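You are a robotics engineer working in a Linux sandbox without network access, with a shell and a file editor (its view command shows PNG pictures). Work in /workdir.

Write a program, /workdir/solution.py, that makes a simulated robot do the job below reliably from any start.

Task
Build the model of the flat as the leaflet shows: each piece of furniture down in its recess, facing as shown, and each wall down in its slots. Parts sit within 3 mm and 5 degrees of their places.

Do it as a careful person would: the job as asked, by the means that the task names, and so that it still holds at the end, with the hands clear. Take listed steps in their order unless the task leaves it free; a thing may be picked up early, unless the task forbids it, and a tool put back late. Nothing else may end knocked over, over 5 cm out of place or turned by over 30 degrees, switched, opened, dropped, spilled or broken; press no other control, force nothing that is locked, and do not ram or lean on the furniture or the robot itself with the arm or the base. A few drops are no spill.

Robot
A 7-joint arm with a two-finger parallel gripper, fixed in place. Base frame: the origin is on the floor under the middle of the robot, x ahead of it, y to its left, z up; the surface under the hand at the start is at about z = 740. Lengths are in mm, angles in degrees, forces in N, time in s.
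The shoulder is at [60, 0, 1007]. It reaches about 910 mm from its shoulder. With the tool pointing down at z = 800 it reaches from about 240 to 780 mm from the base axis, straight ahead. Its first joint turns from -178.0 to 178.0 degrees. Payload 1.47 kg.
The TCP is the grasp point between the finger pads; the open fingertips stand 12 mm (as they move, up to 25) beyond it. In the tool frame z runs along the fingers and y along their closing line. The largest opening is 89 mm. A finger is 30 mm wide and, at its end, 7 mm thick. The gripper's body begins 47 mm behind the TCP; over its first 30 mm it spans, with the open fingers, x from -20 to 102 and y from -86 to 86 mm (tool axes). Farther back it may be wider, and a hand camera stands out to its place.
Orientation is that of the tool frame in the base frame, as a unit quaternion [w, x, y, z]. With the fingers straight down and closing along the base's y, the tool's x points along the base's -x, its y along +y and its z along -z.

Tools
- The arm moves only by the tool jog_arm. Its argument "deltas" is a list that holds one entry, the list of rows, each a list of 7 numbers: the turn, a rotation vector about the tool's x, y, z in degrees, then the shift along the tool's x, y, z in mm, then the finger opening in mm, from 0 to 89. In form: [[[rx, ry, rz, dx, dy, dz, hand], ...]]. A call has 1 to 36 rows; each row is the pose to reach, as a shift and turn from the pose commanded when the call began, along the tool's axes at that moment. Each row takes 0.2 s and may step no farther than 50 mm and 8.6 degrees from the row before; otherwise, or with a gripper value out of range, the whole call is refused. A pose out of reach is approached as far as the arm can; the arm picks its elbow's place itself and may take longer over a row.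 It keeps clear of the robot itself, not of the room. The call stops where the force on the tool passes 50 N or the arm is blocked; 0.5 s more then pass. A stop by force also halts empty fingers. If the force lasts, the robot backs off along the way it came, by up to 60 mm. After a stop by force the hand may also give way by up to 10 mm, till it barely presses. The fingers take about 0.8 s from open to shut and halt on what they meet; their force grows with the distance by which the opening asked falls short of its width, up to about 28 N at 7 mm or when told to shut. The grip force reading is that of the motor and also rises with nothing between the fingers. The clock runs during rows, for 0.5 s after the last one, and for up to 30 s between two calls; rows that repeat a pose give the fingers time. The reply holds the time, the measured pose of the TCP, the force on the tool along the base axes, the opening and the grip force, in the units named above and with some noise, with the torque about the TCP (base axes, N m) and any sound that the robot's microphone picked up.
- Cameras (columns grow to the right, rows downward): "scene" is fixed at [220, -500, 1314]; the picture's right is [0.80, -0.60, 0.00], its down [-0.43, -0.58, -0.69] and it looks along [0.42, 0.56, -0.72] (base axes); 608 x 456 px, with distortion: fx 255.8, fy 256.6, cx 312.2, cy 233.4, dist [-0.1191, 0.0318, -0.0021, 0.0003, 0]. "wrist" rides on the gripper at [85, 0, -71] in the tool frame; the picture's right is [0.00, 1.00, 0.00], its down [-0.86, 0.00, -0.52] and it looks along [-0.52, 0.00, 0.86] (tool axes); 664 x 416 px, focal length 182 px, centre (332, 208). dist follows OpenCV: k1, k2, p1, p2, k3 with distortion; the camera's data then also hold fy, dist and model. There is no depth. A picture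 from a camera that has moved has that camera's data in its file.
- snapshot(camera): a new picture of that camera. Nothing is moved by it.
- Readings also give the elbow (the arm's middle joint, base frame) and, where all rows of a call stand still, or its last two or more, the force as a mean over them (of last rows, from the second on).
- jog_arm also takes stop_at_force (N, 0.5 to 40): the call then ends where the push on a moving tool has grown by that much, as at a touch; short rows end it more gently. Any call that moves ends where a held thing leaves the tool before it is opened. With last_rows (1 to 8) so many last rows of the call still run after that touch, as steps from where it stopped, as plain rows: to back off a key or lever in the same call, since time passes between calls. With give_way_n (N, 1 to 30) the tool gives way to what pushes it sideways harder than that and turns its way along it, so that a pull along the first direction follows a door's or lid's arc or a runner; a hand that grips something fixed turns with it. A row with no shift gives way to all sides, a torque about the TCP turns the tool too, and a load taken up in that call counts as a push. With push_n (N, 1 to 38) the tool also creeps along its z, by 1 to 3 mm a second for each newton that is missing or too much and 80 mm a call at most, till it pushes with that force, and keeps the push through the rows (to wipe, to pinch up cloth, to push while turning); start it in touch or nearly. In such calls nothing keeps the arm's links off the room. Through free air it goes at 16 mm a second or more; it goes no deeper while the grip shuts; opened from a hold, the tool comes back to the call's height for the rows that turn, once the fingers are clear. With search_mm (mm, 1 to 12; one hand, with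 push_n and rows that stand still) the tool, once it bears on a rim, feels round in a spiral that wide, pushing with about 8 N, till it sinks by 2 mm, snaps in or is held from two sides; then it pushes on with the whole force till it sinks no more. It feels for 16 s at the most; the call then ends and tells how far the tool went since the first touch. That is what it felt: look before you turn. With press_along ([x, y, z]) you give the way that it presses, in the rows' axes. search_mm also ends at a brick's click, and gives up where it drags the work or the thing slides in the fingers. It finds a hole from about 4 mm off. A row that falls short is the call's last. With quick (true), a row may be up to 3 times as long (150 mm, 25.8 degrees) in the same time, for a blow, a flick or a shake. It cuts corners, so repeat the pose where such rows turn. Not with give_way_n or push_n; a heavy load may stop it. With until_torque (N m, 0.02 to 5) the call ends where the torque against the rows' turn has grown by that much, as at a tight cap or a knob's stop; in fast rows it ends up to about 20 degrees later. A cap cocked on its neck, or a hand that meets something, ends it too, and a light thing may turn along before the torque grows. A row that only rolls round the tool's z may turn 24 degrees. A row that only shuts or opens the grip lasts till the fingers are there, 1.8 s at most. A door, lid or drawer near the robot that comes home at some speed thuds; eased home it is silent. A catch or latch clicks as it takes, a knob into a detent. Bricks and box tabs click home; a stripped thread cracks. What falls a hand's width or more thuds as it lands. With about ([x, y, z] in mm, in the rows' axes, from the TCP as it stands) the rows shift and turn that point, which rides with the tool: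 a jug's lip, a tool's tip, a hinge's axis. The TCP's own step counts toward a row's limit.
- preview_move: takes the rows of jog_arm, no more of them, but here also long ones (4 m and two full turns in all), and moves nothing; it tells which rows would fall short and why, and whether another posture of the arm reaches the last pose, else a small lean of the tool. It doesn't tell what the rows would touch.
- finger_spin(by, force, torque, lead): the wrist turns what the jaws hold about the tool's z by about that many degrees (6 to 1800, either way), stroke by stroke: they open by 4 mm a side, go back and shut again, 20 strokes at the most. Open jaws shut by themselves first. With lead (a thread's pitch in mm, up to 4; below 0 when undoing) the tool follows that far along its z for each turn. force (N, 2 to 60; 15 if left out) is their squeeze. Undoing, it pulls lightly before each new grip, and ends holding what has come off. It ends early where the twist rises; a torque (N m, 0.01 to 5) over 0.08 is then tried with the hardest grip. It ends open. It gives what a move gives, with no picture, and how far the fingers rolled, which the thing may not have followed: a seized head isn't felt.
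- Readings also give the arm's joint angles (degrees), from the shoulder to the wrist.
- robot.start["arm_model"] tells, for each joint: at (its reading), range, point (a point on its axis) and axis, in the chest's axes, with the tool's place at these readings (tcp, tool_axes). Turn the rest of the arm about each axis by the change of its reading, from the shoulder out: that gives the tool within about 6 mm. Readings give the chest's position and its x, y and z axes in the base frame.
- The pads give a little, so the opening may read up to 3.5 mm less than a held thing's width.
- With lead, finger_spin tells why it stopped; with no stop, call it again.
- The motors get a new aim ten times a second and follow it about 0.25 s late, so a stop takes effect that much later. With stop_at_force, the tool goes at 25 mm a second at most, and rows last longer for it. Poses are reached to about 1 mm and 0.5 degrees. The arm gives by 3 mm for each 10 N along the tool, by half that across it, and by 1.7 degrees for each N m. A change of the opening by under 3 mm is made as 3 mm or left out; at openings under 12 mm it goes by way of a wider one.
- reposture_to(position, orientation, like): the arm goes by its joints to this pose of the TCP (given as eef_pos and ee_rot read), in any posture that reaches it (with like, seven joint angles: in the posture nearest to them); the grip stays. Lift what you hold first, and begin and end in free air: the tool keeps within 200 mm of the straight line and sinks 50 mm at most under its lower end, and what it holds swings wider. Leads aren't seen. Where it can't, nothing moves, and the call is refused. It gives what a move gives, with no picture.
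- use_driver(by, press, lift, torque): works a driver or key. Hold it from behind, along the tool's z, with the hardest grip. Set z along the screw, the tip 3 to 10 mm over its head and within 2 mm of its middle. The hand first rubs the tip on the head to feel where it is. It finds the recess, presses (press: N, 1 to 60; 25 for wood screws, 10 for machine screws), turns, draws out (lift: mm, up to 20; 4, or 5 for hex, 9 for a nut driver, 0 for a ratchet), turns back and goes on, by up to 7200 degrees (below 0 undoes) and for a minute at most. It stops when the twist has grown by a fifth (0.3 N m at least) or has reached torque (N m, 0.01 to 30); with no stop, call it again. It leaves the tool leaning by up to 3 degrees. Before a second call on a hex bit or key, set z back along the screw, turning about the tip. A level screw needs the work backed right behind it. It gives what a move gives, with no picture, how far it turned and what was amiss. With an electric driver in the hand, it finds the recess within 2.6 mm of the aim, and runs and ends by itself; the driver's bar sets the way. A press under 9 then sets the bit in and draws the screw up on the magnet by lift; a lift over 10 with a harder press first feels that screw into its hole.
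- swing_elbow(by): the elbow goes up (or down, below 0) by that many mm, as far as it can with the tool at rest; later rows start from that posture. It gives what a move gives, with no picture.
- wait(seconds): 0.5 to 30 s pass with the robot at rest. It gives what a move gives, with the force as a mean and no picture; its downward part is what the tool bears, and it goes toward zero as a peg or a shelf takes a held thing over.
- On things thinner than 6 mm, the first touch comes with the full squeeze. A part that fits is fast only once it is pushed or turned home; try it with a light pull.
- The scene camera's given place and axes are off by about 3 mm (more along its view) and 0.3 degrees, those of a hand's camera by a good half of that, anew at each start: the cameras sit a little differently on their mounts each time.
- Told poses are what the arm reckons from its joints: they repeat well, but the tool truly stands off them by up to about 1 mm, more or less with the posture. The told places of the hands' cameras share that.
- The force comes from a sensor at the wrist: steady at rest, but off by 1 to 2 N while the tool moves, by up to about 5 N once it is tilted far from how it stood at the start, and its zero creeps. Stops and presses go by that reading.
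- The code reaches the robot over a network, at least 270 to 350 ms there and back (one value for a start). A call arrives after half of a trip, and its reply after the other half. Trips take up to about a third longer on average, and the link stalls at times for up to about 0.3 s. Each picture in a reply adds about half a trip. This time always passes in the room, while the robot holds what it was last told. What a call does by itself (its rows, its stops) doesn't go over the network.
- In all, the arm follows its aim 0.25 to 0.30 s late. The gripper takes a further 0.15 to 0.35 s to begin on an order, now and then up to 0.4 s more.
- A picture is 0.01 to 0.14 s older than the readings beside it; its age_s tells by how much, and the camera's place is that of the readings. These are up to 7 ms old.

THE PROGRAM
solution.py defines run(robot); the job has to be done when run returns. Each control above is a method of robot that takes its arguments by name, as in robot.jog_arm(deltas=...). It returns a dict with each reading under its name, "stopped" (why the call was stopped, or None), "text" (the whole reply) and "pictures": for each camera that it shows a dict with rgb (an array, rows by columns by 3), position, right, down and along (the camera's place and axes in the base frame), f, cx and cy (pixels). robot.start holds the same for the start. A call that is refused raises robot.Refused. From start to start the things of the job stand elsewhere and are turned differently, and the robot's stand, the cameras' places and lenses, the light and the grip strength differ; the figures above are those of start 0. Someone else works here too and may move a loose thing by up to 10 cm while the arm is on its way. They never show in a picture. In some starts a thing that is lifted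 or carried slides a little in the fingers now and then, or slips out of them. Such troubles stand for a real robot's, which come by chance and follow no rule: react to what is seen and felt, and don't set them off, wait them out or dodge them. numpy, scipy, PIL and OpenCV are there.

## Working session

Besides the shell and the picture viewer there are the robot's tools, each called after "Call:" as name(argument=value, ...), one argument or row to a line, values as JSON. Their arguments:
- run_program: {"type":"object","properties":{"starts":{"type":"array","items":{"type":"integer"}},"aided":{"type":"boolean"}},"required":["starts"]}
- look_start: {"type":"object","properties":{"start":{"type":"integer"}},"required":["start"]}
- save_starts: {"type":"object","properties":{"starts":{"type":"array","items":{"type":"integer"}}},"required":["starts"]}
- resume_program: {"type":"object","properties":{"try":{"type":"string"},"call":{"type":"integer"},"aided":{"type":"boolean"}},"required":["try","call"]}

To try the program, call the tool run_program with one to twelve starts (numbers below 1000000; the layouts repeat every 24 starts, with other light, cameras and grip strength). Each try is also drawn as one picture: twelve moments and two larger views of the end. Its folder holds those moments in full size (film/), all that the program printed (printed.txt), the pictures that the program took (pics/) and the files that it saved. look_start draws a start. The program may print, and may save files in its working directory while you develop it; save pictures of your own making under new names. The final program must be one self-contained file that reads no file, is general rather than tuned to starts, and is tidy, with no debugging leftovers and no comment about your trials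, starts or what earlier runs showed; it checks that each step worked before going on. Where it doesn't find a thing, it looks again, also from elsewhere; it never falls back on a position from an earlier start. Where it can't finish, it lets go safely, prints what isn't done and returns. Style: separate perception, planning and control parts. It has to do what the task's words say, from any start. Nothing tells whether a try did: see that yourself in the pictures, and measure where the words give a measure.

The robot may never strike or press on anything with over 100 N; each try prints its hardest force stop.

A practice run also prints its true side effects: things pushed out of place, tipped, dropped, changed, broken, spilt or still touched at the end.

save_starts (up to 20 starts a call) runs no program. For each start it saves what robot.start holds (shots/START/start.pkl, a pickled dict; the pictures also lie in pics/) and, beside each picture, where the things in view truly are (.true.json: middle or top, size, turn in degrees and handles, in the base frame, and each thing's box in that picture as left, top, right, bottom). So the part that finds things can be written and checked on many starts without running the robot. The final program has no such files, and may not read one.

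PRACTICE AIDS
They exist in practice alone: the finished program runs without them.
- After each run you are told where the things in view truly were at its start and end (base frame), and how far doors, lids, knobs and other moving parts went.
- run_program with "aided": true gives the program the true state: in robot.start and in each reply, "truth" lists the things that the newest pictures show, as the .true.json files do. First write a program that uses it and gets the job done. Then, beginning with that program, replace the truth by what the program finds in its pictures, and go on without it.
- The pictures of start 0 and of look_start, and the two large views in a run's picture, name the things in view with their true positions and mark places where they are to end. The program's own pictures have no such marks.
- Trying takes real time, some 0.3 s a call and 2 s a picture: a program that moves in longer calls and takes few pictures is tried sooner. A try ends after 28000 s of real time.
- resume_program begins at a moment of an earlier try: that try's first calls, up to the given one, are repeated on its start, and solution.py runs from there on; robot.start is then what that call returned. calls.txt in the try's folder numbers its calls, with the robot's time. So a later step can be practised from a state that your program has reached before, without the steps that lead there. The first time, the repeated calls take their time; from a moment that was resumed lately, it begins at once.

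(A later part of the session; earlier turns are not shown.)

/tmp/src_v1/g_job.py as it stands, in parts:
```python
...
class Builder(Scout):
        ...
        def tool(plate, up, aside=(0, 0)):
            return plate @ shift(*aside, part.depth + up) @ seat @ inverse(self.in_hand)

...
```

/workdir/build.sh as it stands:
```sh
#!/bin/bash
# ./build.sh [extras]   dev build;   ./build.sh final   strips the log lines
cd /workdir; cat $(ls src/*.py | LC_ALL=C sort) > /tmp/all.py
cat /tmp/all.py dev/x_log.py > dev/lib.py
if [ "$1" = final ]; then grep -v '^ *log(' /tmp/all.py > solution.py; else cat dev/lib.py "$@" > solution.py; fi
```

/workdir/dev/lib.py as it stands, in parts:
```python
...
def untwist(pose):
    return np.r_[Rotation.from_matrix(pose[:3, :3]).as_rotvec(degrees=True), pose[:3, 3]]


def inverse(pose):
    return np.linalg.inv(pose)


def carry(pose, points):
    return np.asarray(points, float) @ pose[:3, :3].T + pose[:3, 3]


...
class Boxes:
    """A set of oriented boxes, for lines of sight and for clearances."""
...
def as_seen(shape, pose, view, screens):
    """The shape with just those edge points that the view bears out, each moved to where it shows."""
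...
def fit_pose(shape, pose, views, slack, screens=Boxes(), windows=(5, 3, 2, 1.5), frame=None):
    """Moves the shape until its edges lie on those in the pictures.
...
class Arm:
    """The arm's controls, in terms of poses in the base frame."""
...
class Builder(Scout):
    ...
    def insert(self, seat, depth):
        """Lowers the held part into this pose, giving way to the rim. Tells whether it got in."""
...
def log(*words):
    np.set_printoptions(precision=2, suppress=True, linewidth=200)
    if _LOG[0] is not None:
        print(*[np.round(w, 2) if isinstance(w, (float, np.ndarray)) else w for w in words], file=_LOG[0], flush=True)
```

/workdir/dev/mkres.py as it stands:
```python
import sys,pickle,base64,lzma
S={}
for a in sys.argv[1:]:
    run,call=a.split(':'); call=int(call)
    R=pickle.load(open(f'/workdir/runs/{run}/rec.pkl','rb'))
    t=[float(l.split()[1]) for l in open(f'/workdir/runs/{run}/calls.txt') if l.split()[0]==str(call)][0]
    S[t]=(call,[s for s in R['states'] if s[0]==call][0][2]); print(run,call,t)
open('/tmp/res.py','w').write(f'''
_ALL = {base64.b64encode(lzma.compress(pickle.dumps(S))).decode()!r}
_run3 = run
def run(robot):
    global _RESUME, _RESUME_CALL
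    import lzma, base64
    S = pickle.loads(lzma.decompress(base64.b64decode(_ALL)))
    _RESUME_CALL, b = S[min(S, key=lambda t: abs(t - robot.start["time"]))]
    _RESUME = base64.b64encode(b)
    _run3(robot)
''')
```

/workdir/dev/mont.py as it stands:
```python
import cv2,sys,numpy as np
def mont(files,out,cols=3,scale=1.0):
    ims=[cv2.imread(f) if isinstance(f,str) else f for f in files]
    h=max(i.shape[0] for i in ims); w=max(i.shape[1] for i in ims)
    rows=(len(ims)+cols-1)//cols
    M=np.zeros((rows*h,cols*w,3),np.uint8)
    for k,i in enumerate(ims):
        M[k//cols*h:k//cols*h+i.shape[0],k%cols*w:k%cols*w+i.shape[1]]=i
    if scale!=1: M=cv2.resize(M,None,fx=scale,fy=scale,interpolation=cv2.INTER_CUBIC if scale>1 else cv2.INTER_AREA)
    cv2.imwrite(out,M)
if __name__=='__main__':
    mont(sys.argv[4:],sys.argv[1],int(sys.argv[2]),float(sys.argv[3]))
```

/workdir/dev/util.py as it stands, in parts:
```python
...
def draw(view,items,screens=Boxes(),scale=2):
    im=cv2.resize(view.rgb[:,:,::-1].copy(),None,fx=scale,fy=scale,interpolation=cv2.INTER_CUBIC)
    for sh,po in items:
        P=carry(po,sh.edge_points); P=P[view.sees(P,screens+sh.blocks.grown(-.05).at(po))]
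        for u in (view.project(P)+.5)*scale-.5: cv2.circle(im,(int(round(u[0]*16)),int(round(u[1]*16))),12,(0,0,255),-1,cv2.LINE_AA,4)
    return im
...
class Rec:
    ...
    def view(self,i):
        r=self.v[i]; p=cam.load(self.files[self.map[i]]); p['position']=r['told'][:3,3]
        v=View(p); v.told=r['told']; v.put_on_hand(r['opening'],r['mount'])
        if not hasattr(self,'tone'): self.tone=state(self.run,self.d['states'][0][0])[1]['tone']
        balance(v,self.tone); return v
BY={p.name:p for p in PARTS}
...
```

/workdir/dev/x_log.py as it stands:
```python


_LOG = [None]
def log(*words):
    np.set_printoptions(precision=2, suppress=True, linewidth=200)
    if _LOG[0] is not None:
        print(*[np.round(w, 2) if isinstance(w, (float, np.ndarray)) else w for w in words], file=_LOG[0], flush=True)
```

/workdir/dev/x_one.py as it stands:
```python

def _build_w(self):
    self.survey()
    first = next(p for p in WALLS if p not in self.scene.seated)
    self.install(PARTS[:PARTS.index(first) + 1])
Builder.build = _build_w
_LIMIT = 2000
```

```bash
cd /workdir && for r in $(ls -d runs/063_* | sort -t t -k3 -n); do echo -n "${r#runs/063_}:"; grep -A1 "^balcony wall" $r/log.txt | grep seated | tail -1; done; grep -B22 -A30 "TROUBLE the side wall met" runs/063_start99/log.txt | grep -v "view\|@call" | tr -s ' ' | cut -c1-150 | head -60
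```

```text
start92:  seated 1.1 0.85 0.84 4732 up -0.1 0.86
start93:  seated 1.1 0.79 0.79 4817 up -0.1 0.83
start94:  seated 0.6 0.74 0.8 4723 up -0.3 0.77
start95:  seated 0.5 0.84 0.75 4728 up 0.0 0.87
start96:  seated 0.6 0.88 0.82 4855 up 0.1 0.89
start97:  seated 1.0 0.86 0.8 4983 up 0.3 0.88
start98:  seated 0.8 0.86 0.8 4778 up 0.9 0.86
start99:  seated 1.2 0.9 0.86 4785 up 0.3 0.91
start100:  seated 0.4 0.92 0.8 4968 up -0.1 0.94
start101:  seated 1.2 0.88 0.77 4824 up -0.3 0.91
start102:  seated 0.7 0.85 0.81 5005 up -0.1 0.88
start103:  seated 0.6 0.82 0.82 4705 up 0.2 0.86
 wall hold 0.01 0.93
 plate [ 0.06 -0.01 -0.01 0.12 0.36 0.09] 135 1.0
 stop: stopped in row 18: the force on the tool changed by as much as was asked; the commanded pose now lies on the r [0. 0. 0.1]
 insert -0.3 [-0.22 0.08 0.12 0.01 1.04 -0.36] [-0.12 0.05 0.8 ]
 seated 1.1 0.85 0.6 956 up 1.5 0.82
side wall
 move side wall seat 2.0
 sight [-0. -0. 0.03 0.17 0.52 0. ] 0.75 0.99
 sight [ 0. -0. 0.02 -0.05 -0.11 -0. ] 0.83 0.99
 grip 6.1 of 6.0 [ 0.04 0.22 -0.25] tilt 0.11 [-23.99 0. 94.63]
 hold ref 43
 wall hold 0.06 1.0
 wall hold 0.06 0.95
 plate [ 0.07 -0.1 -0.04 -0. 0.06 0.08] 267 0.99
 stop: stopped in row 4: the force on the tool changed by as much as was asked; the commanded pose now lies on the ro [ 0.1 0.3 -0.2]
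TROUBLE the side wall met something on its way down
side wall
 wall hold 0.2 0.95
 plate [ 0.08 -0.06 0.03 -0.18 0.01 -0.12] 267 0.99
 stop: stopped in row 4: the force on the tool changed by as much as was asked; the commanded pose now lies on the ro [ 0.2 0.1 -1.1]
TROUBLE the side wall met something on its way down
side wall
 stop: stopped in row 6: the force on the tool changed by as much as was asked; the commanded pose now lies on the ro [ 0.1 -0.2 0. ]
 rack 0 9.2 [ 0.1 -0.2 0. ]
 plate again 1.0 [(496, 1.0)]
side wall
 in rack [ 0. 0. -0.28 -1.72 -0.54 -0. ] 0.96 0.93
 found again side wall [ -0.03 -0.01 1.42 485.21 309.67 748.57]
 move side wall seat 1.9
 sight [ 0. -0. 0.03 0.12 0.09 -0. ] 0.78 0.99
 sight [-0. 0. -0.08 -0.07 0.13 0. ] 0.82 0.99
 grip 6.1 of 6.0 [-0.05 -0.01 -0.24] tilt 0.11 [-23.99 0. 94.63]
 hold ref 43
 wall hold 0.05 1.0
 wall hold 0.45 0.93
 plate [0. 0.03 0.04 0.8 0. 0.07] 268 0.98
 wall hold 0.11 0.81
 plate [ 0.16 -0.01 -0.04 -0.19 -0.02 -0.11] 168 0.99
 stop: stopped in row 12: the force on the tool changed by as much as was asked; the commanded pose now lies on the r [ 0.1 0.2 -0.4]
 insert 10.4 [-0.01 0.46 0.08 -1.55 -0.15 10.22] [0. 0.14 0.79]
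```

```bash
cd /workdir && grep -B16 -A26 "TROUBLE the sofa isn't down" runs/063_start92/log.txt | grep -v "view\|@call" | tr -s ' ' | cut -c1-150 | head -50
```

```text
 press 3.7 [-0.82 0.05 3.91]
 hold 85 of 125
 plate [-0.04 0.02 -0.03 0.29 -0.31 0.07] 346 1.0
 stop: stopped in row 12: the force on the tool changed by as much as was asked; the commanded pose now lies on the r [-0.2 -0.4 0.5]
 insert 3.1 [ 0.14 -0.07 0.2 0.04 0.02 3.1 ] [-0.22 0.02 1.7 ]
 press 2.8 [-1.03 -0.17 4.68]
 stop: stopped in row 5: the force on the tool changed by as much as was asked; the commanded pose now lies on the ro [ 0.1 -0.8 -1.2]
 insert 2.3 [0.14 0.04 0.2 0.07 0.12 2.3 ] [ 0.08 -0.38 0. ]
 press 2.1 [ 0.28 -0.19 2.39]
 seated 1.5 0.64 0.83 3707 up 6.5 0.78
 seated 0.5 0.5 0.87 13460 up 5.3 0.68
TROUBLE the sofa isn't down in its place
sofa
 move sofa seat 1.5
 sight [-0.18 -0.16 0.46 0.72 -0.34 0.44] 0.68 0.88
 sight [-0.17 0.06 -0.14 0.04 -0.06 -0.05] 0.72 0.81
 ways 0.77 0.57
 grip 34.0 of 34.0 [ 0.31 -0.41 -0.6 ] tilt 0.7 [ 1.07 -0. 41.65]
 hold ref 162
 hold 152 of 162
 hold 158 of 162
 plate [-0.06 0.02 -0.01 -0.08 0.06 0.2 ] 431 1.0
 hold 158 of 162
 plate [-0.06 0.05 -0.02 -0.14 -0.19 -0.08] 371 1.0
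 stop: stopped in row 12: the force on the tool changed by as much as was asked; the commanded pose now lies on the r [ 0.1 -0.4 -0.2]
 insert 1.8 [ 0.05 0. 0.01 -0.05 -0.24 1.83] [-0.59 0.27 0.92]
 press 1.6 [-2.83 0.24 4.84]
 seated 0.3 0.7 0.86 3927 up 5.1 0.79
desk
```

```bash
cd /workdir && grep -n -B14 -A3 "TROUBLE the side wall met" runs/063_start99/log.txt | grep "view\|TROUBLE\|@call" ; grep -A75 "TROUBLE the side wall met" runs/063_start99/log.txt | grep -v "view\|@call" | tail -22 | tr -s ' ' | cut -c1-130; cat > /tmp/v.py <<'EOF'
import sys; sys.path.insert(0,'/workdir/dev')
from util import *
R=Rec('063_start99')
H=[h for h in R.d['holds'] if h[0]=='side wall']
print([(h[1],np.round(untwist(inverse(H[0][2])@h[2]),1).tolist()) for h in H])
ims=[]
for h in [H[2],H[3],H[6]]:
    v=R.view(h[1]); ims.append(draw(v,[(BY['side wall'].shape,v.tool@h[2])],scale=1.3) if 0 else cv2.resize(v.rgb[:,:,::-1].astype(np.uint8),None,fx=1.2,fy=1.2)); print(h[1],untwist(v.tool)[3:])
cv2.imwrite('/tmp/a.png',np.vstack(ims))
EOF
python /tmp/v.py
```

```text
371-  view 112
373-  view 113
376-  view 114
378-  view 115
380-  view 116
384:TROUBLE the side wall met something on its way down
386-  view 117
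390:TROUBLE the side wall met something on its way down
 wall hold 0.06 0.81
 plate [ 0.06 0.06 0.01 0.39 -0.04 -0.07] 169 0.99
 stop: stopped in row 11: the force on the tool changed by as much as was asked; the commanded pose now lies on the r [ 0.2 0.1 -0
 insert 10.4 [-0.05 0.22 -0.11 -1.49 0.03 10.33] [0.31 0. 0.8 ]
 press 10.2 [-0.26 0.37 4.02]
 wall hold -0.07 0.79
 plate [ 0.06 -0.11 -0.13 0.01 0.26 0.28] 172 1.0
 stop: stopped in row 12: the force on the tool changed by as much as was asked; the commanded pose now lies on the r [ 0. 0.1 -1.
 insert 9.9 [ 0. 0.44 0.02 -1.25 0.09 9.72] [-0.06 0.02 -0.17]
 press 9.8 [-1.39 0.75 4.52]
 stop: stopped in row 5: the force on the tool changed by as much as was asked; the commanded pose now lies on the ro [ 0.3 0.2 -0
 insert 9.5 [-0.11 0.44 0.02 -1.15 -0. 9.32] [0.24 0.12 0.83]
 press 9.7 [-0.93 -0.24 3.55]
 wall hold 0.05 0.81
 plate [ 0.11 -0.02 0.09 -0.07 -0.2 -0.07] 169 1.0
 stop: stopped in row 7: the force on the tool changed by as much as was asked; the commanded pose now lies on the ro [ 0.2 0.1 -1
 insert 17.3 [ 0.09 -0.29 0.04 -0.69 0.41 17.39] [ 0.02 -0.07 -0.16]
 press 16.6 [ 0.65 -0.09 3.5 ]
 stop: stopped in row 16: the force on the tool changed by as much as was asked; the commanded pose now lies on the r [ 0.2 0.4 -1
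 insert 2.2 [-0.14 -0.4 0.04 -0.27 -0.88 2.34] [0.02 0.23 0.14]
 press 2.0 [0.76 1.8 4.08]
 seated 0.2 0.89 0.9 3283 up 0.1 0.9
[(114, [0.0, -0.0, 0.0, -0.0, 0.0, -0.0]), (115, [0.0, -0.0, 0.0, -0.0, 0.0, -0.0]), (116, [0.0, -0.0, -0.0, 0.0, -0.0, -0.0]), (117, [0.0, -0.0, 0.0, 0.0, -0.0, -0.0]), (124, [-0.0, -0.1, -0.0, 0.2, 0.0, 0.6]), (125, [-0.0, -0.1, -0.0, 0.2, 0.0, 0.6]), (126, [0.0, -0.1, 0.0, 0.2, 0.0, 0.6]), (127, [0.0, -0.1, 0.0, 0.2, 0.0, 0.6]), (128, [0.0, -0.1, 0.0, 0.2, 0.0, 0.6]), (129, [0.0, -0.1, 0.0, 0.2, 0.0, 0.6]), (130, [0.0, -0.1, 0.0, 0.2, 0.0, 0.6]), (131, [0.0, -0.1, 0.0, 0.2, 0.0, 0.6])]
116 [ 492.41 -156.35  973.58]
117 [ 492.61 -156.65  973.47]
126 [ 492.88 -156.68  972.38]
```

View /tmp/a.png

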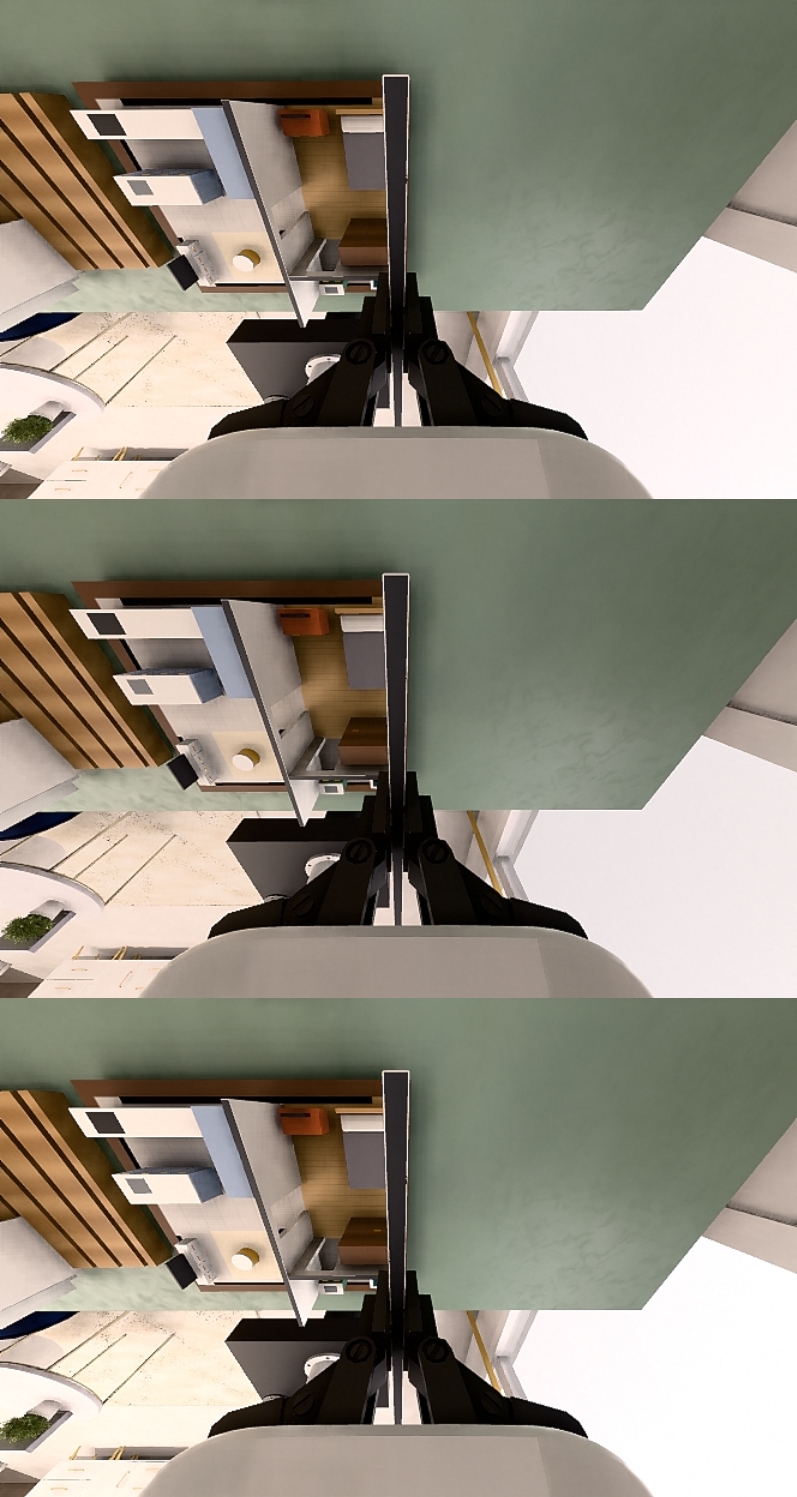

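```bash
cd /workdir && grep -A1 "^side wall" runs/063_start99/log.txt | grep "@call"
```

```text
  @call 385 cpu 81 wall 897
  @call 426 cpu 83 wall 971
```

```bash
cd /workdir && python dev/mkres.py 063_start99:385 && cat > dev/x_force.py <<'EOF'

_noteF = Arm._note
def _noteF2(self, reply):
    log("  T", np.round(reply["eef_pos"], 1), "F", np.array(reply["force"]), "Tq", np.array(reply["torque"]), "J", np.round(reply["joint angles"]), (reply["text"].replace("\n", " / ")[:420] if reply["stopped"] else ""))
    _noteF(self, reply)
Arm._note = _noteF2
EOF
./build.sh dev/x_rec.py dev/x_one.py dev/x_force.py /tmp/res.py
```

```text
063_start99 385 749.5
```

Call:
resume_program(
  try="063_start99",
  call=385,
  aided=true,
)

```text
start 99: the program ran to its end; ended at 826 s after 44 calls; force stops 0; side effects: none; picture: runs/064_start99/film.png
truly, at the start (base frame, mm): model sofa middle [390.0, -229.0, 757.0], turned 12.0 degrees; model coffee table middle [599.0, -449.0, 751.0], turned 95.0 degrees; model tv unit middle [403.0, -502.0, 765.0], turned 164.0 degrees; model bed middle [304.0, -493.0, 760.0], turned 60.0 degrees; model bathtub middle [460.0, -375.0, 754.0], turned -9.0 degrees; model washstand middle [625.0, -250.0, 760.0], turned 107.0 degrees; model desk middle [364.0, -401.0, 765.0], turned -114.0 degrees; model kitchen island middle [523.0, -248.0, 761.0], turned 153.0 degrees; model kitchen counter middle [292.0, -319.0, 761.0], turned -74.0 degrees; model larder middle [606.0, -378.0, 783.0], turned 14.0 degrees; model wardrobe middle [693.0, -322.0, 781.0], turned -64.0 degrees; model long inner wall middle [488.0, 270.0, 798.0], turned 2.0 degrees; model short inner wall middle [489.0, 230.0, 798.0], turned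 2.0 degrees; model entrance wall middle [486.0, 350.0, 798.0], turned 2.0 degrees; model side wall middle [487.0, 310.0, 798.0], turned 2.0 degrees; model back wall middle [483.0, 430.0, 798.0], turned 2.0 degrees
truly, at the end (base frame, mm): model sofa middle [399.0, -10.0, 778.0], turned 180.0 degrees; model coffee table middle [398.0, 65.0, 773.0], turned -85.0 degrees; model tv unit middle [393.0, 137.0, 786.0], turned 0.0 degrees; model bed middle [543.0, -122.0, 781.0], turned -90.0 degrees; model bathtub middle [386.0, -130.0, 775.0], turned 180.0 degrees; model washstand middle [363.0, -60.0, 781.0], turned 90.0 degrees; model desk middle [572.0, -62.0, 786.0], turned -90.0 degrees; model kitchen island middle [508.0, 105.0, 782.0], turned 90.0 degrees; model kitchen counter middle [571.0, 85.0, 782.0], turned -90.0 degrees; model larder middle [548.0, -15.0, 804.0], turned 180.0 degrees; model wardrobe middle [448.0, -119.0, 802.0], turned 90.0 degrees; model long inner wall middle [469.0, -35.0, 805.0], turned 0.0 degrees; model short inner wall middle [428.0, -94.0, 805.0], turned -90.0 degrees; model entrance wall middle [486.0, 350.0, 798.0], turned 2.0 degrees; model side wall middle [468.0, -153.0, 805.0], turned 180.0 degrees; model back wall middle [483.0, 430.0, 798.0], turned 2.0 degrees
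Not in place: entrance wall, balcony wall, back wall
```

```bash
cd /workdir && grep -A34 "  grip" runs/064_start99/log.txt | grep -v "  view" | tr -s ' ' | cut -c1-260 | head -44
```

```text
 grip 6.1 of 6.0 [ 0. 0.37 -0.26] tilt 0.0 [-23.99 0. 94.63]
 hold ref 43
 TRUTH-est in tool axes [-0.16 0.14 0.57] yaw 0.4 tilt 0 est 0.0 h 100.0
 T [462.4 309.7 888.7] F [ 0.2 0.1 -1.1] Tq [-0.03 0.05 -0.01] J [ 35. 12. 3. 115. -1. 53. -143.] 
 wall hold 0.04 1.0
 TRUTH-est in tool axes [ 0.18 -0.1 0.71] yaw 0.4 tilt 0 est 0.1 h 100.0
 T [ 463.4 309.4 1008.8] F [-0.1 0.3 -1.1] Tq [-0.04 0. -0.01] J [ 34. 6. 4. 103. -0. 71. -144.] 
 T [ 492.8 -156.7 1008.6] F [ 0.4 0. -1.1] Tq [-0.02 0.02 0. ] J [-17. -3. -3. 114. -0. 70. -20.] 
 T [ 492.7 -156.7 972.4] F [ 0.1 0.2 -1. ] Tq [-0.03 -0.02 0. ] J [-17. -2. -3. 118. -0. 64. -20.] 
 wall hold -0.08 0.88
 TRUTH-est in tool axes [1.22 0.39 5.85] yaw -0.1 tilt 3 est 0.2 h 111.0
 plate [ 0.04 -0.08 -0.03 -0.18 0.16 -0.06] 268 0.98
 T [ 492.9 -156.7 972.8] F [ 0. 0.1 -1.1] Tq [-0.02 -0.02 0. ] J [-17. -2. -3. 118. -0. 64. -20.] 
 T [ 492.8 -156.4 885.7] F [ 0.2 0.3 -1.1] Tq [-0.05 0. -0.01] J [-17. 4. -3. 126. 0. 50. -20.] 
 T [ 492.7 -156.3 871.3] F [-0.2 0.3 -0.2] Tq [-0.01 0.11 -0.02] J [-17. 6. -3. 127. 0. 48. -20.] 
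 wall hold 0.28 0.81
 TRUTH-est in tool axes [0.48 0.27 5.7 ] yaw -0.1 tilt 3 est 0.3 h 111.0
 plate [ 0.05 0.03 0.04 0.74 0.22 -0.3 ] 170 1.0
 T [ 492.3 -153.5 871.5] F [ 0.5 -0.5 1.6] Tq [-0.11 0.29 0.08] J [-17. 5. -3. 128. 0. 47. -20.] 
 T [ 493.1 -153. 863.1] F [0.1 0.1 0.1] Tq [-0.1 -0.1 -0.04] J [-17. 6. -3. 128. 1. 45. -20.] time: 785.8 / eef_pos: [493.1, -153.0, 863.1] / ee_rot: [0.0, 1.0, 0.001, 0.005] / force: [0.1, 0.1, 0.1] / torque: [-0.1, -0.1, -0.04] / opening: 6.1 / gripper_force
 stop: stopped in row 10: the force on the tool changed by as much as was asked; the commanded pose now lies on the r [0.1 0.1 0.1]
 insert 12.6 [ 0.03 0.48 0.02 -1.27 -0.35 12.45] [-0.14 0.68 -1.53]
 T [ 493.2 -153.4 863.4] F [-0.8 0.9 3. ] Tq [ 0.05 -0.23 -0.02] J [-17. 6. -3. 128. 1. 46. -20.] 
 press 12.9 [-1.11 1.58 1.42]
 T [ 492.8 -152.8 863.7] F [-0.1 0.2 0. ] Tq [-0.05 -0.15 -0.03] J [-17. 6. -3. 128. 0. 46. -20.] 
 T [ 493.1 -152.9 863.2] F [-0.3 0.4 0. ] Tq [-0.04 -0.06 0. ] J [-17. 6. -3. 128. 1. 45. -20.] time: 790.5 / eef_pos: [493.1, -152.9, 863.2] / ee_rot: [-0.001, 1.0, 0.001, 0.004] / force: [-0.3, 0.4, 0.0] / torque: [-0.04, -0.06, 0.0] / opening: 6.1 / gripper
 stop: stopped in row 4: the force on the tool changed by as much as was asked; the commanded pose now lies on the ro [-0.3 0.4 0. ]
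 insert 12.7 [-0.08 0.36 0.02 -1.08 -0.64 12.6 ] [-0.54 0.98 -1.63]
 T [ 493.4 -152.7 863.4] F [-0.4 0. 2.3] Tq [ 0. -0.22 -0.01] J [-17. 6. -3. 128. 1. 46. -20.] 
 press 12.9 [-0.51 0.63 0.48]
 T [ 492.1 -153. 869.4] F [ 0.2 0. -1.1] Tq [-0.01 0.02 -0.01] J [-17. 6. -3. 128. 0. 47. -20.] 
```

```bash
cd /workdir && sed -n '/^class Hold/,/^def \|^class [A-GI-Z]/p' src/d_*.py | head -90; grep -n "def fit_pose" -A52 src/c_vision.py
```

```text
class Hold:
    """A part in the hand: its pose in the tool's frame, kept up to date from the wrist camera."""

    def __init__(self, part, pose, opening, view, screens):
        self.part, self.pose, self.opening = part, pose, opening
        self.outline = as_seen(part.shape, view.tool @ pose, view, screens)
        log("  hold ref", len(self.outline.edge_points))

    def update(self, view, screens):
        """Follows a slide between the pads. Tells whether the part's pose in them is still known."""
        if len(self.outline.edge_points) < 15:
            return True
        pose = self._unmoved(view, screens) if self.part.is_wall else self._followed(view, screens)
        if pose is not None:
            fit = fit_pose(self.outline, pose, [view], (0.03, 0.01, 0.3, 0.01, 0.5, 0.01), screens, (2, 1.5), view.tool)
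            self.pose = inverse(view.tool) @ fit.pose
        return pose is not None

    def _unmoved(self, view, screens):
        """A wall is seen edge on: a slide shows, but not which way it went."""
        pose = view.tool @ self.pose
        fit = fit_pose(self.outline, pose, [view], (0.3, 0.01, 0.3, 0.05, 0.5, 8), screens, (3, 2, 1.5), view.tool)
        drop = (fit.pose - pose)[:3, 3] @ view.tool[:3, 2]
        log("  wall hold", drop, fit.share)
        return pose if abs(drop) < 2.5 and fit.share > 0.7 else None

    def _followed(self, view, screens):
        outline, count = self.outline, len(self.outline.edge_points)
        best = (tally(outline, view.tool @ self.pose, [view], screens), view.tool @ self.pose)
        for slack, steps in SLIDES:
            starts = [view.tool @ shift(x, 0, z) @ turn(y=angle) @ self.pose for x, z, angle in steps]
            poses = [fit_pose(outline, start, [view], slack, screens, frame=view.tool).pose for start in starts]
            other = max(((tally(outline, pose, [view], screens), pose) for pose in poses), key=lambda pair: pair[0])
            if other[0] > best[0] + 7 + 0.05 * count:
                log("  SLID", untwist(inverse(view.tool) @ other[1] @ inverse(self.pose))[[1, 3, 5]], best[0], other[0])
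                best = other
        log("  hold", best[0], "of", count)
        return best[1] if best[0] > 0.1 * count else None


def examine_seat(part, seat, views, scene):
148:def fit_pose(shape, pose, views, slack, screens=Boxes(), windows=(5, 3, 2, 1.5), frame=None):
149-    """Moves the shape until its edges lie on those in the pictures.
150-
151-    `slack` tells how far it may be expected to turn about and shift along the axes of `frame`,
152-    which is its own unless given.
153-    """
154-    frame = pose if frame is None else frame
155-    about = inverse(pose) @ frame
156-    stiffness = 1 / np.maximum(slack, 1e-3) ** 2
157-    nudges = [about @ twist(step) @ inverse(about) for step in 0.01 * np.eye(6)]
158-    for window in windows:
159-        found = [find_edges(view, shape, pose, screens, window) for view in views]
160-        weights = np.concatenate([edges[3] for edges in found])
161-        if len(weights) < 6:
162-            return Fit(pose)
163-
164-        def misses(trial):
165-            return np.concatenate([((view.project(carry(trial, shape.edge_points[seen])) - pixels) * normals).sum(1)
166-                                   for view, (seen, normals, pixels, _) in zip(views, found)])
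167-
168-        for _ in range(3):
169-            miss = misses(pose)
170-            slopes = np.array([misses(pose @ nudge) - miss for nudge in nudges]).T / 0.01
171-            trust = weights / (1 + (miss / (0.3 * window)) ** 2) ** 2
172-            normal = slopes.T @ (slopes * trust[:, None]) + np.diag(stiffness)
173-            pull = slopes.T @ (trust * miss) + stiffness * untwist(inverse(frame) @ pose @ about)
174-            pose = pose @ about @ twist(-np.linalg.solve(normal, pull)) @ inverse(about)
175-    agree = (np.abs(misses(pose)) < 0.8) & (weights > 0.15)
176-    return Fit(twist(untwist(pose)), len(weights), float(agree.mean()))
177-
178-
179-def find_plate(view, height):
180-    """The plate's rough pose and how well it matches, from its pattern of recesses."""
181-    cell, half = 5.0, 46
182-    xs, ys = np.arange(-400, 1100, cell), np.arange(-1000, 1000, cell)
183-    pixels = view.project(np.stack([*np.meshgrid(xs, ys), np.full((len(ys), len(xs)), height)], -1))
184-    grey = cv2.GaussianBlur(view.rgb.mean(2).astype(np.float32), (0, 0), 0.8)
185-    ground = np.where(view.frames(pixels), read_pixels(grey, pixels), np.float32(grey.mean()))
186-    fine = np.arange(-half * cell, half * cell + 1)
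187-    pattern = cv2.GaussianBlur(PLATE.brightness(*np.meshgrid(fine, fine)), (0, 0), cell / 2)
188-    x, y = np.meshgrid(fine[::int(cell)], fine[::int(cell)])
189-    best = (-1.0, None)
190-    for yaw in range(0, 360, 3):
191-        local = np.stack([x, y], -1) @ turn(z=yaw)[:2, :2]
192-        mask = (np.abs(local) < np.divide(PLATE_SIZE[:2], 2)).all(2).astype(np.float32)
193-        kernel = read_pixels(pattern, local + half * cell)
194-        kernel = (kernel - kernel[mask > 0].mean()) * mask
195-        energy = cv2.filter2D(ground ** 2, -1, mask) - cv2.filter2D(ground, -1, mask) ** 2 / mask.sum()
196-        match = (cv2.filter2D(ground, -1, kernel / np.linalg.norm(kernel))
197-                 / np.sqrt(np.maximum(energy, 0) + 25 * mask.sum()))
198-        row, column = np.unravel_index(match.argmax(), match.shape)
199-        if match[row, column] > best[0]:
200-            best = (float(match[row, column]), shift(xs[column], ys[row], height) @ turn(z=yaw))
```

```bash
cd /workdir && cat > dev/t61.py <<'EOF'
from util import *
for run in sys.argv[1:]:
    run=os.path.basename(run); R=Rec(run); out=[]; cur=None
    for name,i,pose,kind,scr in R.d['holds']:
        part=BY[name]
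        if not part.is_wall: continue
        try: v=R.view(i)
        except Exception as e: continue
        screens=Boxes(*scr)
        if kind is None:
            cur=as_seen(part.shape,v.tool@pose,v,screens); p0=pose; out.append('|'+name[:4]); continue
        f=fit_pose(cur,v.tool@p0,[v],(0.3,6,0.3,8,0.5,8),screens,(3,2,1.5,1.5),v.tool)
        D=inverse(v.tool)@f.pose@inverse(p0); u=untwist(D); c=carry(p0,part.shape.hull.centres[0]); dc=carry(D,c)-c
        t=R.d.get('truth',{}).get(i)
        out.append(f"{u[1]:.1f},{dc[0]:.1f},{dc[2]:.1f}"+(f"({f.share:.1f})" if f.share<.85 else '')+(f"[T{t['tilt']} {np.round((np.array(t['centre'])-carry(v.tool,c))@v.tool[:3,:3],1)[[0,2]]}]" if t else ''))
    print(run[4:],' '.join(out),flush=True)
EOF
python dev/t61.py runs/064_start99 2>&1 | tail -3; python dev/t61.py runs/063_start99 runs/063_start102 runs/063_start103 runs/063_start93 runs/063_start96 2>&1 | tail
```

```text
start99 |side 0.2,0.2,0.4[T0 [0.2 0.7]] 0.8,0.7,1.4[T3 [1.2 5.8]] 0.8,0.1,1.4[T3 [0.5 5.7]] 0.5,0.2,1.6[T1 [-0.3  4.6]]
start99 |long 0.2,0.2,0.5 0.3,0.3,0.2 -0.1,-0.1,-0.0 |shor 0.6,0.8,0.2 -0.1,-0.1,0.0 -0.2,-0.6,0.2 |side 0.1,0.1,0.3 1.0,0.8,1.4 1.0,0.8,1.6 |side -0.1,-0.0,0.2 0.6,0.4,1.0 0.7,0.2,0.9 0.5,0.0,0.6 0.6,0.1,0.9 0.6,0.1,0.7 0.6,0.1,0.8 |entr -0.0,-0.0,0.3 -0.2,-0.2,-0.6 0.1,0.1,0.0 |balc 0.1,0.1,0.4 0.1,0.1,-0.4 0.2,0.1,0.5 |back 0.1,0.1,0.2 0.0,0.0,0.2 0.0,0.0,0.5
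start102 |long -0.3,-0.3,-0.4 0.3,0.3,-0.4 -0.2,-0.2,-0.3 |shor -0.0,-0.0,-0.0 0.4,0.4,-0.4 -0.7,-0.7,0.5 |side -0.2,-0.1,-0.3 -0.2,-0.1,-0.2 -0.1,-0.0,0.3 |entr 0.3,0.3,0.4 -1.1,-1.0,1.7 |entr 0.2,0.2,0.6 0.1,0.1,-0.1 0.2,0.2,0.5 |balc -0.1,-0.1,-0.2 -0.2,-0.1,-0.4 -0.1,-0.1,0.4 |back 0.0,0.1,0.2 0.2,0.2,0.3 -0.1,0.0,0.3
start103 |long 0.1,0.0,-0.4 0.1,0.1,-1.3 -0.3,-0.3,-1.0 |shor 0.7,0.7,-0.6 -0.2,0.0,-1.4 -0.3,-0.3,0.4 |side -0.1,-0.1,-0.5 0.1,0.0,-0.2 -0.2,-0.1,0.1 |entr 0.1,0.1,-0.0 -0.3,-0.3,-1.7 -0.1,-0.1,-0.2 |balc -0.4,-0.4,-1.0 0.3,0.3,-2.6 |balc -0.1,-0.1,-0.5 0.2,0.1,-2.1 -0.3,-0.2,-0.2 |back -0.0,-0.0,-0.8 -0.3,-0.2,-0.4 0.2,0.1,0.7
start93 |long -0.5,-0.5,-1.2 -0.1,-0.1,-1.8 -0.3,-0.3,-0.8 |shor 0.7,0.7,-0.7 0.6,0.6,-0.6 -0.9,-0.8,0.1 |side 0.1,0.0,-0.6 -0.1,-0.2,-0.9 0.1,0.1,0.5 |entr 0.1,0.1,-0.5 0.4,0.4,-0.0 0.1,0.1,0.2 |balc -0.4,-0.4,-1.3 -0.2,-0.1,-1.3 0.2,0.2,0.5 |back -0.2,-0.1,-0.7 0.1,0.1,0.4 -0.1,-0.1,0.5
start96 |long -0.0,-0.0,-0.1 0.1,0.1,-0.3 -0.1,-0.1,-0.4 |shor 0.0,0.0,-0.0 0.1,0.2,-0.1 -0.2,-0.2,0.2 |side -0.0,-0.0,-0.1 -0.1,-0.1,-0.2 -0.1,-0.1,0.0 |entr -0.1,-0.1,-0.0 -0.1,-0.1,-0.7 -0.3,-0.2,-0.3 |balc -0.2,-0.2,-0.2 -0.6,-0.5,-1.5 -0.1,-0.1,0.2 |back 0.1,0.1,0.1 0.2,0.1,0.5 0.1,0.1,0.5
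```

```bash
cd /workdir && ./build.sh final && cat > dev/lint.py <<'EOF'
import ast,sys,collections
src=open('/workdir/solution.py').read(); T=ast.parse(src)
loads=collections.Counter(n.id for n in ast.walk(T) if isinstance(n,ast.Name) and isinstance(n.ctx,ast.Load))
attrs=collections.Counter(n.attr for n in ast.walk(T) if isinstance(n,ast.Attribute) and isinstance(n.ctx,ast.Load))
for n in T.body:
    names=[n.name] if isinstance(n,(ast.FunctionDef,ast.ClassDef)) else [a.asname or a.name for a in n.names] if isinstance(n,(ast.Import,ast.ImportFrom)) else [x.id for t in getattr(n,'targets',[]) for x in ast.walk(t) if isinstance(x,ast.Name)]
    for k in names:
        if not loads[k] and k!='run': print('unused global',k)
    if isinstance(n,ast.ClassDef):
        for m in n.body:
            k=m.name if isinstance(m,ast.FunctionDef) else m.target.id if isinstance(m,ast.AnnAssign) else None
            if k and not k.startswith('__') and not attrs[k]: print('unused member',n.name,k)
for n in ast.walk(T):
    if isinstance(n,ast.Attribute) and isinstance(n.ctx,ast.Store) and not attrs[n.attr]: print('unused attr',n.attr,n.lineno)
    if isinstance(n,ast.FunctionDef):
        L={x.id for x in ast.walk(n) if isinstance(x,ast.Name) and isinstance(x.ctx,ast.Load)}
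        S={x.id for x in ast.walk(n) if isinstance(x,ast.Name) and isinstance(x.ctx,ast.Store)}|{a.arg for a in n.args.args}|{x.name for x in ast.walk(n) if isinstance(x,ast.ExceptHandler) and x.name}
        u=S-L-{'_','self','cls'}
        if u: print('unused in',n.name,u)
import builtins
defined={x.id for x in ast.walk(T) if isinstance(x,ast.Name) and isinstance(x.ctx,ast.Store)}|{x.name for x in ast.walk(T) if isinstance(x,(ast.FunctionDef,ast.ClassDef))}|{a.arg for a in ast.walk(T) if isinstance(a,ast.arg)}|{a.asname or a.name for x in ast.walk(T) if isinstance(x,(ast.Import,ast.ImportFrom)) for a in x.names}|set(dir(builtins))
print('undefined',set(loads)-defined)
print('long',[(i+1,len(l)) for i,l in enumerate(src.split('\n')) if len(l)>120], 'lines',src.count('\n'))
EOF
python dev/lint.py; grep -n "#" solution.py | grep -v "# ===" | cut -c1-170
```

```text
unused global LEAFLET
unused in places {'layer'}
unused in attempt {'trouble'}
undefined set()
long [(921, 121), (1180, 121), (1273, 121), (1371, 128), (1372, 127), (1674, 122), (1774, 121), (2066, 121), (2335, 121), (2487, 123)] lines 2741
19:# Geometry
182:# The kit: the parts' shapes, and their places as the leaflet shows them
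429:# The hand's shape
470:# Perception: pictures, and poses from edges
693:# Perception: finding things by their colours
696:# A tone is log(red / green), log(blue / green) and log(brightness), counted from the table's.
880:# How freely a thing may turn about and shift along its level axes and the vertical.
913:# Perception: what is known of the table
1016:# Perception: the parts, loose, held and seated
1198:# The ways in which a part may slide between the pads, the plainest first: how far it may turn
1199:# and shift in the tool's frame, and from which steps (x, z, turn) to start looking.
1258:# Perception: parts that have fallen, by their outlines against the table and the plate
1428:# Planning: reach and routes
1556:# Planning: places to look from
1607:# Planning: grasps and goals
1646:# A lean of the hand is a tilt about the closing line, a roll across it and a turn about the vertical.
2006:# Control
2115:# The job: getting about and looking
2394:# The job: handling the parts
```

```bash
cd /workdir && cat src/b_kit.py src/b_parts.py | cut -c1-200
```

```text
# ======================================================================================
# The kit: the parts' shapes, and their places as the leaflet shows them
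# ======================================================================================

class Shape:
    """A thing made of coloured blocks (colour, x0, x1, y0, y1, z0, z1), standing on z = 0.

    Its front looks along -y. `paint` lies flush in the blocks' faces. From these come the
    sample points on its edges and faces that pictures are compared with.
    """

    def __init__(self, blocks, paint=(), step=3.0):
        self.blocks = Boxes.spanning(*[block[1:] for block in blocks])
        corners = self.blocks.corners()
        self.low, self.high = corners.min(0), corners.max(0)
        self.size = self.high - self.low
        self.hull = Boxes.spanning(np.c_[self.low, self.high])
        self.weight_point = np.average(self.blocks.centres, axis=0, weights=self.blocks.halves.prod(1))
        self.colour_names = np.array([block[0] for block in [*blocks, *paint]] + [""])
        self.spans = np.reshape([block[1:] for block in [*blocks, *paint]], (-1, 3, 2))
        self.edge_points, self.edge_ways = self._sample_edges(step)
        self.edge_light = np.zeros_like(self.edge_ways)
        self.face_points, self.face_normals, self.face_colours = self._sample_faces(step)

    def colour_at(self, points):
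        inside = ((points[:, None] > self.spans[..., 0])
                  & (points[:, None] < self.spans[..., 1])).all(2)
        last = inside.shape[1] - 1 - inside[:, ::-1].argmax(1)
        return self.colour_names[np.where(inside[:, :len(self.blocks)].any(1), last, -1)]

    def boxes_of(self, colour):
        return Boxes.spanning(*self.spans[self.colour_names[:-1] == colour])

    def _sample_edges(self, step):
        points, ways, axes = [], [], np.eye(3)
        for span, (a, b, c) in itertools.product(self.spans, [(0, 1, 2), (1, 2, 0), (2, 0, 1)]):
            if span[a, 1] - span[a, 0] < 4:
                continue
            for u, v in itertools.product(span[b], span[c]):
                line = np.outer(spread(span[a, 0] + 1, span[a, 1] - 1, min(step, np.ptp(span[a]) / 8)), axes[a])
                line += u * axes[b] + v * axes[c]
                around = np.array([self.colour_at(line + 0.1 * (i * axes[b] + j * axes[c]))
                                   for i in (-1, 1) for j in (-1, 1)]).T
                real = [list(row).count("") % 2 == 1 or ("" in row and len(set(row)) > 2)
                        for row in around]
                points += list(line[real])
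                ways += [axes[a]] * sum(real)
        points, first = np.unique(np.round(points, 2), axis=0, return_index=True)
        return points, np.array(ways)[first]

    def _sample_faces(self, step):
        points, normals = [], []
        for span, axis, side in itertools.product(self.spans[:len(self.blocks)], range(3), (0, 1)):
            ticks = [[span[k, side]] if k == axis else spread(*span[k], step) for k in range(3)]
            grid = np.array(list(itertools.product(*ticks)))
            normal = np.eye(3)[axis] * (2 * side - 1)
            bare = grid[self.colour_at(grid + 0.1 * normal) == ""]
            points += list(bare)
            normals += [normal] * len(bare)
        points, normals = np.array(points), np.array(normals)
        return points, normals, self.colour_at(points - 0.1 * normals)


RECESSES = [(-85, 103, 120, 24), (-105, 40, 80, 32), (15, 80, 24, 70), (62, 104, 38, 22),
            (122, 75, 46, 80), (119, -20, 52, 24), (10, -69, 34, 88), (-137, -75, 16, 70),
            (60, -105, 34, 20), (130, -82, 30, 66)]
ROUND_RECESS = (-65, -70, 14)
SLOTS = [(-153, 65.5, 5.7, 83), (-153, -71.5, 5.7, 71), (153, 0, 5.7, 200), (0, 123, 260, 5.7),
         (-72.5, -123, 135, 5.7), (75, -123, 90, 5.7), (35, 76.5, 5.7, 61), (35, -57.5, 5.7, 99),
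         (46, -40, 10, 5.7), (118, -40, 46, 5.7)]
PLATE_SIZE = (340, 280, 27.3)
FLOOR_SIZE = (312, 252)
PLAY = 0.4


class Plate:
    """The model's base. Its origin is the middle of its top, x to the right, y to the back."""

    def __init__(self):
        length, width, height = PLATE_SIZE
        self.blocks = self.hull = Boxes.spanning(
            (-length / 2, length / 2, -width / 2, width / 2, -height, 0))
        holes = np.concatenate([self._outline(*hole, PLAY) for hole in RECESSES + SLOTS] + [self._circle()])
        holes = holes[(np.abs(holes[:, 0] + holes[:, 1])[:, :2] < np.divide(FLOOR_SIZE, 2)).all(1)]
        floor, rim = self._outline(0, 0, *FLOOR_SIZE, 0), self._outline(0, 0, length, width, 0)
        floor = floor[self.brightness(*(floor[:, 0] - 3 * floor[:, 1]).T[:2]) > 0.5]
        self.edge_points, outward = np.concatenate([holes, floor, rim]).transpose(1, 0, 2)
        self.edge_ways = np.cross(UP, outward)
        self.edge_light = outward * np.repeat([1, -1, 0], [len(holes), len(floor), len(rim)])[:, None]

    @staticmethod
    def _outline(x, y, length, width, more):
        """Points on a rectangle, each with the way out of it."""
        samples = []
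        for axis, sign in itertools.product((0, 1), (-1, 1)):
            outward, along = np.eye(3)[axis] * sign, np.eye(3)[1 - axis]
            across, reach = (length, width)[axis] / 2 + more, (width, length)[axis] / 2 - 1.5
            samples += [([x, y, 0] + outward * across + along * place, outward) for place in spread(-reach, reach, 4)]
        return np.array(samples)

    @staticmethod
    def _circle():
        x, y, radius = ROUND_RECESS
        angles = spread(0, 2 * np.pi, 0.3)
        outward = np.c_[np.cos(angles), np.sin(angles), 0 * angles]
        return np.stack([[x, y, 0] + outward * (radius + PLAY), outward], 1)

    @staticmethod
    def brightness(x, y):
        """How light the empty plate is at these places, from 0 to 1."""
        floor = (np.abs(x) < FLOOR_SIZE[0] / 2) & (np.abs(y) < FLOOR_SIZE[1] / 2)
        light = np.where(floor, np.where(x < 35, 1.0, np.where(y > -40, 0.8, 0.6)), 0.3)
        for cx, cy, length, width in RECESSES + SLOTS:
            light[(np.abs(x - cx) < length / 2) & (np.abs(y - cy) < width / 2)] = 0.1
        light[np.hypot(x - ROUND_RECESS[0], y - ROUND_RECESS[1]) < ROUND_RECESS[2]] = 0.1
        return light


PLATE = Plate()
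PLATE_RIM = Shape([("brown", *span, 0, PLATE_SIZE[2]) for span in [
    (-170, 170, -140, -126), (-170, 170, 126, 140), (-170, -156, -126, 126), (156, 170, -126, 126)]])


class Drum(Shape):
    """An upright cylinder with a top of another colour."""

    def __init__(self, radius, height, side, top, step=3.0):
        super().__init__([(colour, -radius, radius, -radius, radius, 0, height) for colour in (side, top)])
        stave = Boxes.spanning((-0.96 * radius, 0.96 * radius, -radius / 4, radius / 4, 0, height))
        self.blocks = sum((stave.at(turn(z=yaw)) for yaw in range(0, 180, 30)), Boxes())
        angles = spread(0, 2 * np.pi, step / radius)
        ring = np.c_[np.cos(angles), np.sin(angles), 0 * angles]
        self.edge_points = np.r_[radius * ring + height * UP, (radius - 0.4) * ring + 0.5 * UP]
        self.edge_ways = np.cross(UP, np.r_[ring, ring])
        self.edge_light = np.zeros_like(self.edge_ways)
        lid = self.face_points[self.face_normals[:, 2] > 0]
        lid = lid[np.hypot(lid[:, 0], lid[:, 1]) < radius - 1]
        levels = spread(0, height - 2, step)
        self.face_points = np.concatenate([lid, lid - height * UP] + [radius * ring + z * UP for z in levels])
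        self.face_normals = np.concatenate([[UP] * len(lid), [-UP] * len(lid)] + [ring] * len(levels))
        self.face_colours = np.array([top] * len(lid) + [side] * (len(lid) + len(ring) * len(levels)))


def cabinet(colour, length, depth, height, worktop=0.0, more=(), paint=()):
    x, y = length / 2, depth / 2
    blocks = [(colour, -x, x, -y, y, 0, height - worktop)]
    if worktop:
        blocks.append(("white", -x, x, -y, y, height - worktop, height))
    return Shape([*blocks, *more], paint)


class Wall(Shape):
    """A wall from its tabs (x0, x1), its door (x0, x1) and its windows (x0, x1, z0, z1).

    Its top is a dark strip within a thin white rim; the strip's edges are those that show.
    """

    def __init__(self, length, tabs, door=None, windows=()):
        end = length / 2
        spans = [(-end, end, TAB, 100)] if door is None else [
            (-end, door[0], TAB, 100), (*door, 91, 100), (door[1], end, TAB, 100)]
        spans += [(*tab, 0, TAB) for tab in tabs]
        paint = [("pane", x0, x1, -3, 3, z0, z1) for x0, x1, z0, z1 in windows]
        paint.append(("slate", 0.4 - end, end - 0.4, -2.6, 2.6, 99.5, 100))
        super().__init__([("white", x0, x1, -3, 3, z0, z1) for x0, x1, z0, z1 in spans], paint, step=4.0)
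        points, ways = self.edge_points, self.edge_ways
        top = points[:, 2] > 99.9
        keep = np.where(top, (np.abs(points[:, :2]) < [end - 0.1, 2.9]).all(1), ways[:, 1] == 0)
        self.edge_points, self.edge_ways = points[keep], ways[keep]
        self.edge_light = (np.abs(np.cross(UP, ways)) * np.sign(points) * top[:, None])[keep]


@dataclass(eq=False)
class Part:
    """A part of the kit, and where it belongs on the plate."""
    name: str
    shape: Shape
    place: tuple
    turns: tuple = (0,)
    handles: tuple = ()

    @property
    def depth(self):
        """How far it stands in the plate."""
        return TAB if self.is_wall else RECESS_DEPTH

    @property
    def is_wall(self):
        return isinstance(self.shape, Wall)

    @property
    def is_round(self):
        return isinstance(self.shape, Drum)

    def seats(self):
        """The poses on the plate in which it faces as shown."""
        x, y, yaw = self.place
        return [shift(x, y, -self.depth) @ turn(z=yaw + more) for more in self.turns]


TAB = 12.0
RECESS_DEPTH = 6.3
PARTS = [
    Part("kitchen counter", cabinet("blue", 120, 24, 41.4, 2, paint=[
        ("black", -45, -19, -9, 9, 41, 41.4), ("black", -40, -20, -12, -11, 13, 32)]), (-85, 103, 0)),
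    Part("kitchen island", cabinet("blue", 80, 32, 41.4, 2, paint=[
        ("grey", 8, 28, -12, 4, 41, 41.4)]), (-105, 40, 180)),
    Part("tv unit", cabinet("pale", 70, 16, 24, more=[("black", -23.5, 23.5, 2, 5, 25, 50)]),
         (-137, -75, 90)),
    Part("coffee table", Drum(14, 23, "yellow", "white"), (-65, -70, 0), tuple(range(0, 360, 15))),
    Part("sofa", cabinet("navy", 88, 34, 23.5, more=[
        ("navy", -44, 44, 8, 17, 23.5, 33.3), ("navy", -44, -36.5, -17, 8, 23.5, 30.2),
        ("navy", 36.5, 44, -17, 8, 23.5, 30.2)]), (10, -69, -90)),
    Part("desk", cabinet("orange", 38, 22, 34, more=[("black", -11, 11, 4, 7, 34.3, 49.5)]),
         (62, 104, 0)),
    Part("washstand", cabinet("green", 34, 20, 39.4, 2, paint=[("grey", -9, 9, -6, 6, 39, 39.4)]),
         (60, -105, 180), handles=((-8.5, 31), (8.5, 31))),
    Part("bathtub", Shape([
        ("white", -33, 33, -15, 15, 0, 16.5), ("white", -33, 33, -15, -11, 16.5, 28),
        ("white", -33, 33, 11, 15, 16.5, 28), ("white", -33, -29, -11, 11, 16.5, 28),
        ("white", 29, 33, -11, 11, 16.5, 28)], [("teal", -29.2, 29.2, -11.2, 11.2, 15.5, 27.8)]),
         (130, -82, 90), (0, 180)),
    Part("bed", cabinet("oak", 46, 80, 20, more=[
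        ("oak", -23, 23, 37, 40, 20, 40), ("grey", -21.5, 21.5, -38.5, 20.5, 20, 27),
        ("white", -21.5, 21.5, 20.5, 35, 20, 26)]), (122, 75, 0)),
    Part("wardrobe", cabinet("brown", 52, 24, 82), (119, -20, 180), handles=((-13, 46.5), (13, 46.5))),
    Part("larder", cabinet("blue", 70, 24, 86), (15, 80, -90),
         handles=((-23.3, 46), (0, 46), (23.3, 46))),
    Part("long inner wall", Wall(238, [(-107, -8), (46, 107)], door=(2, 36)), (35, 0, 90)),
    Part("short inner wall", Wall(110, [(-53, -43), (1, 47)], door=(-39, -7)), (94, -40, 0)),
    Part("side wall", Wall(238, [(-100, 100)], windows=[(-24, 24, 48, 86)]), (153, 0, 90), (0, 180)),
    Part("entrance wall", Wall(238, [(-107, -36), (24, 107)], door=(-28, 16)), (-153, 0, 90)),
    Part("balcony wall", Wall(312, [(-140, -5), (30, 120)], windows=[(-135, 15, 22, 90)]), (0, -123, 0)),
    Part("back wall", Wall(312, [(-130, 130)], windows=[(-106, -54, 58, 90), (54, 106, 58, 90)]),
         (0, 123, 0), (0, 180)),
]
FURNITURE = [part for part in PARTS if not part.is_wall]
WALLS = [part for part in PARTS if part.is_wall]
RACK_LIFT, RACK_DEPTH = 8.0, 24.0
RACK_ROWS = [(110, 100), (238, 60), (238, 20), (238, -20), (312, -60), (312, -100)]
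RACK = Shape([("walnut", -108, 108, -120, 120, -RACK_LIFT, RACK_DEPTH)], step=6.0)
LEAFLET = Shape([("white", -210, 210, 2, 6, 5, 305)], step=12.0)
LEAFLET_LEAN = turn(x=-30)
LEAFLET_BULK = (Boxes.spanning((-212, 212, -2, 30, -4, 310)).at(LEAFLET_LEAN)
                + Boxes.spanning((-212, 212, 75, 170, 0, 130)))
```

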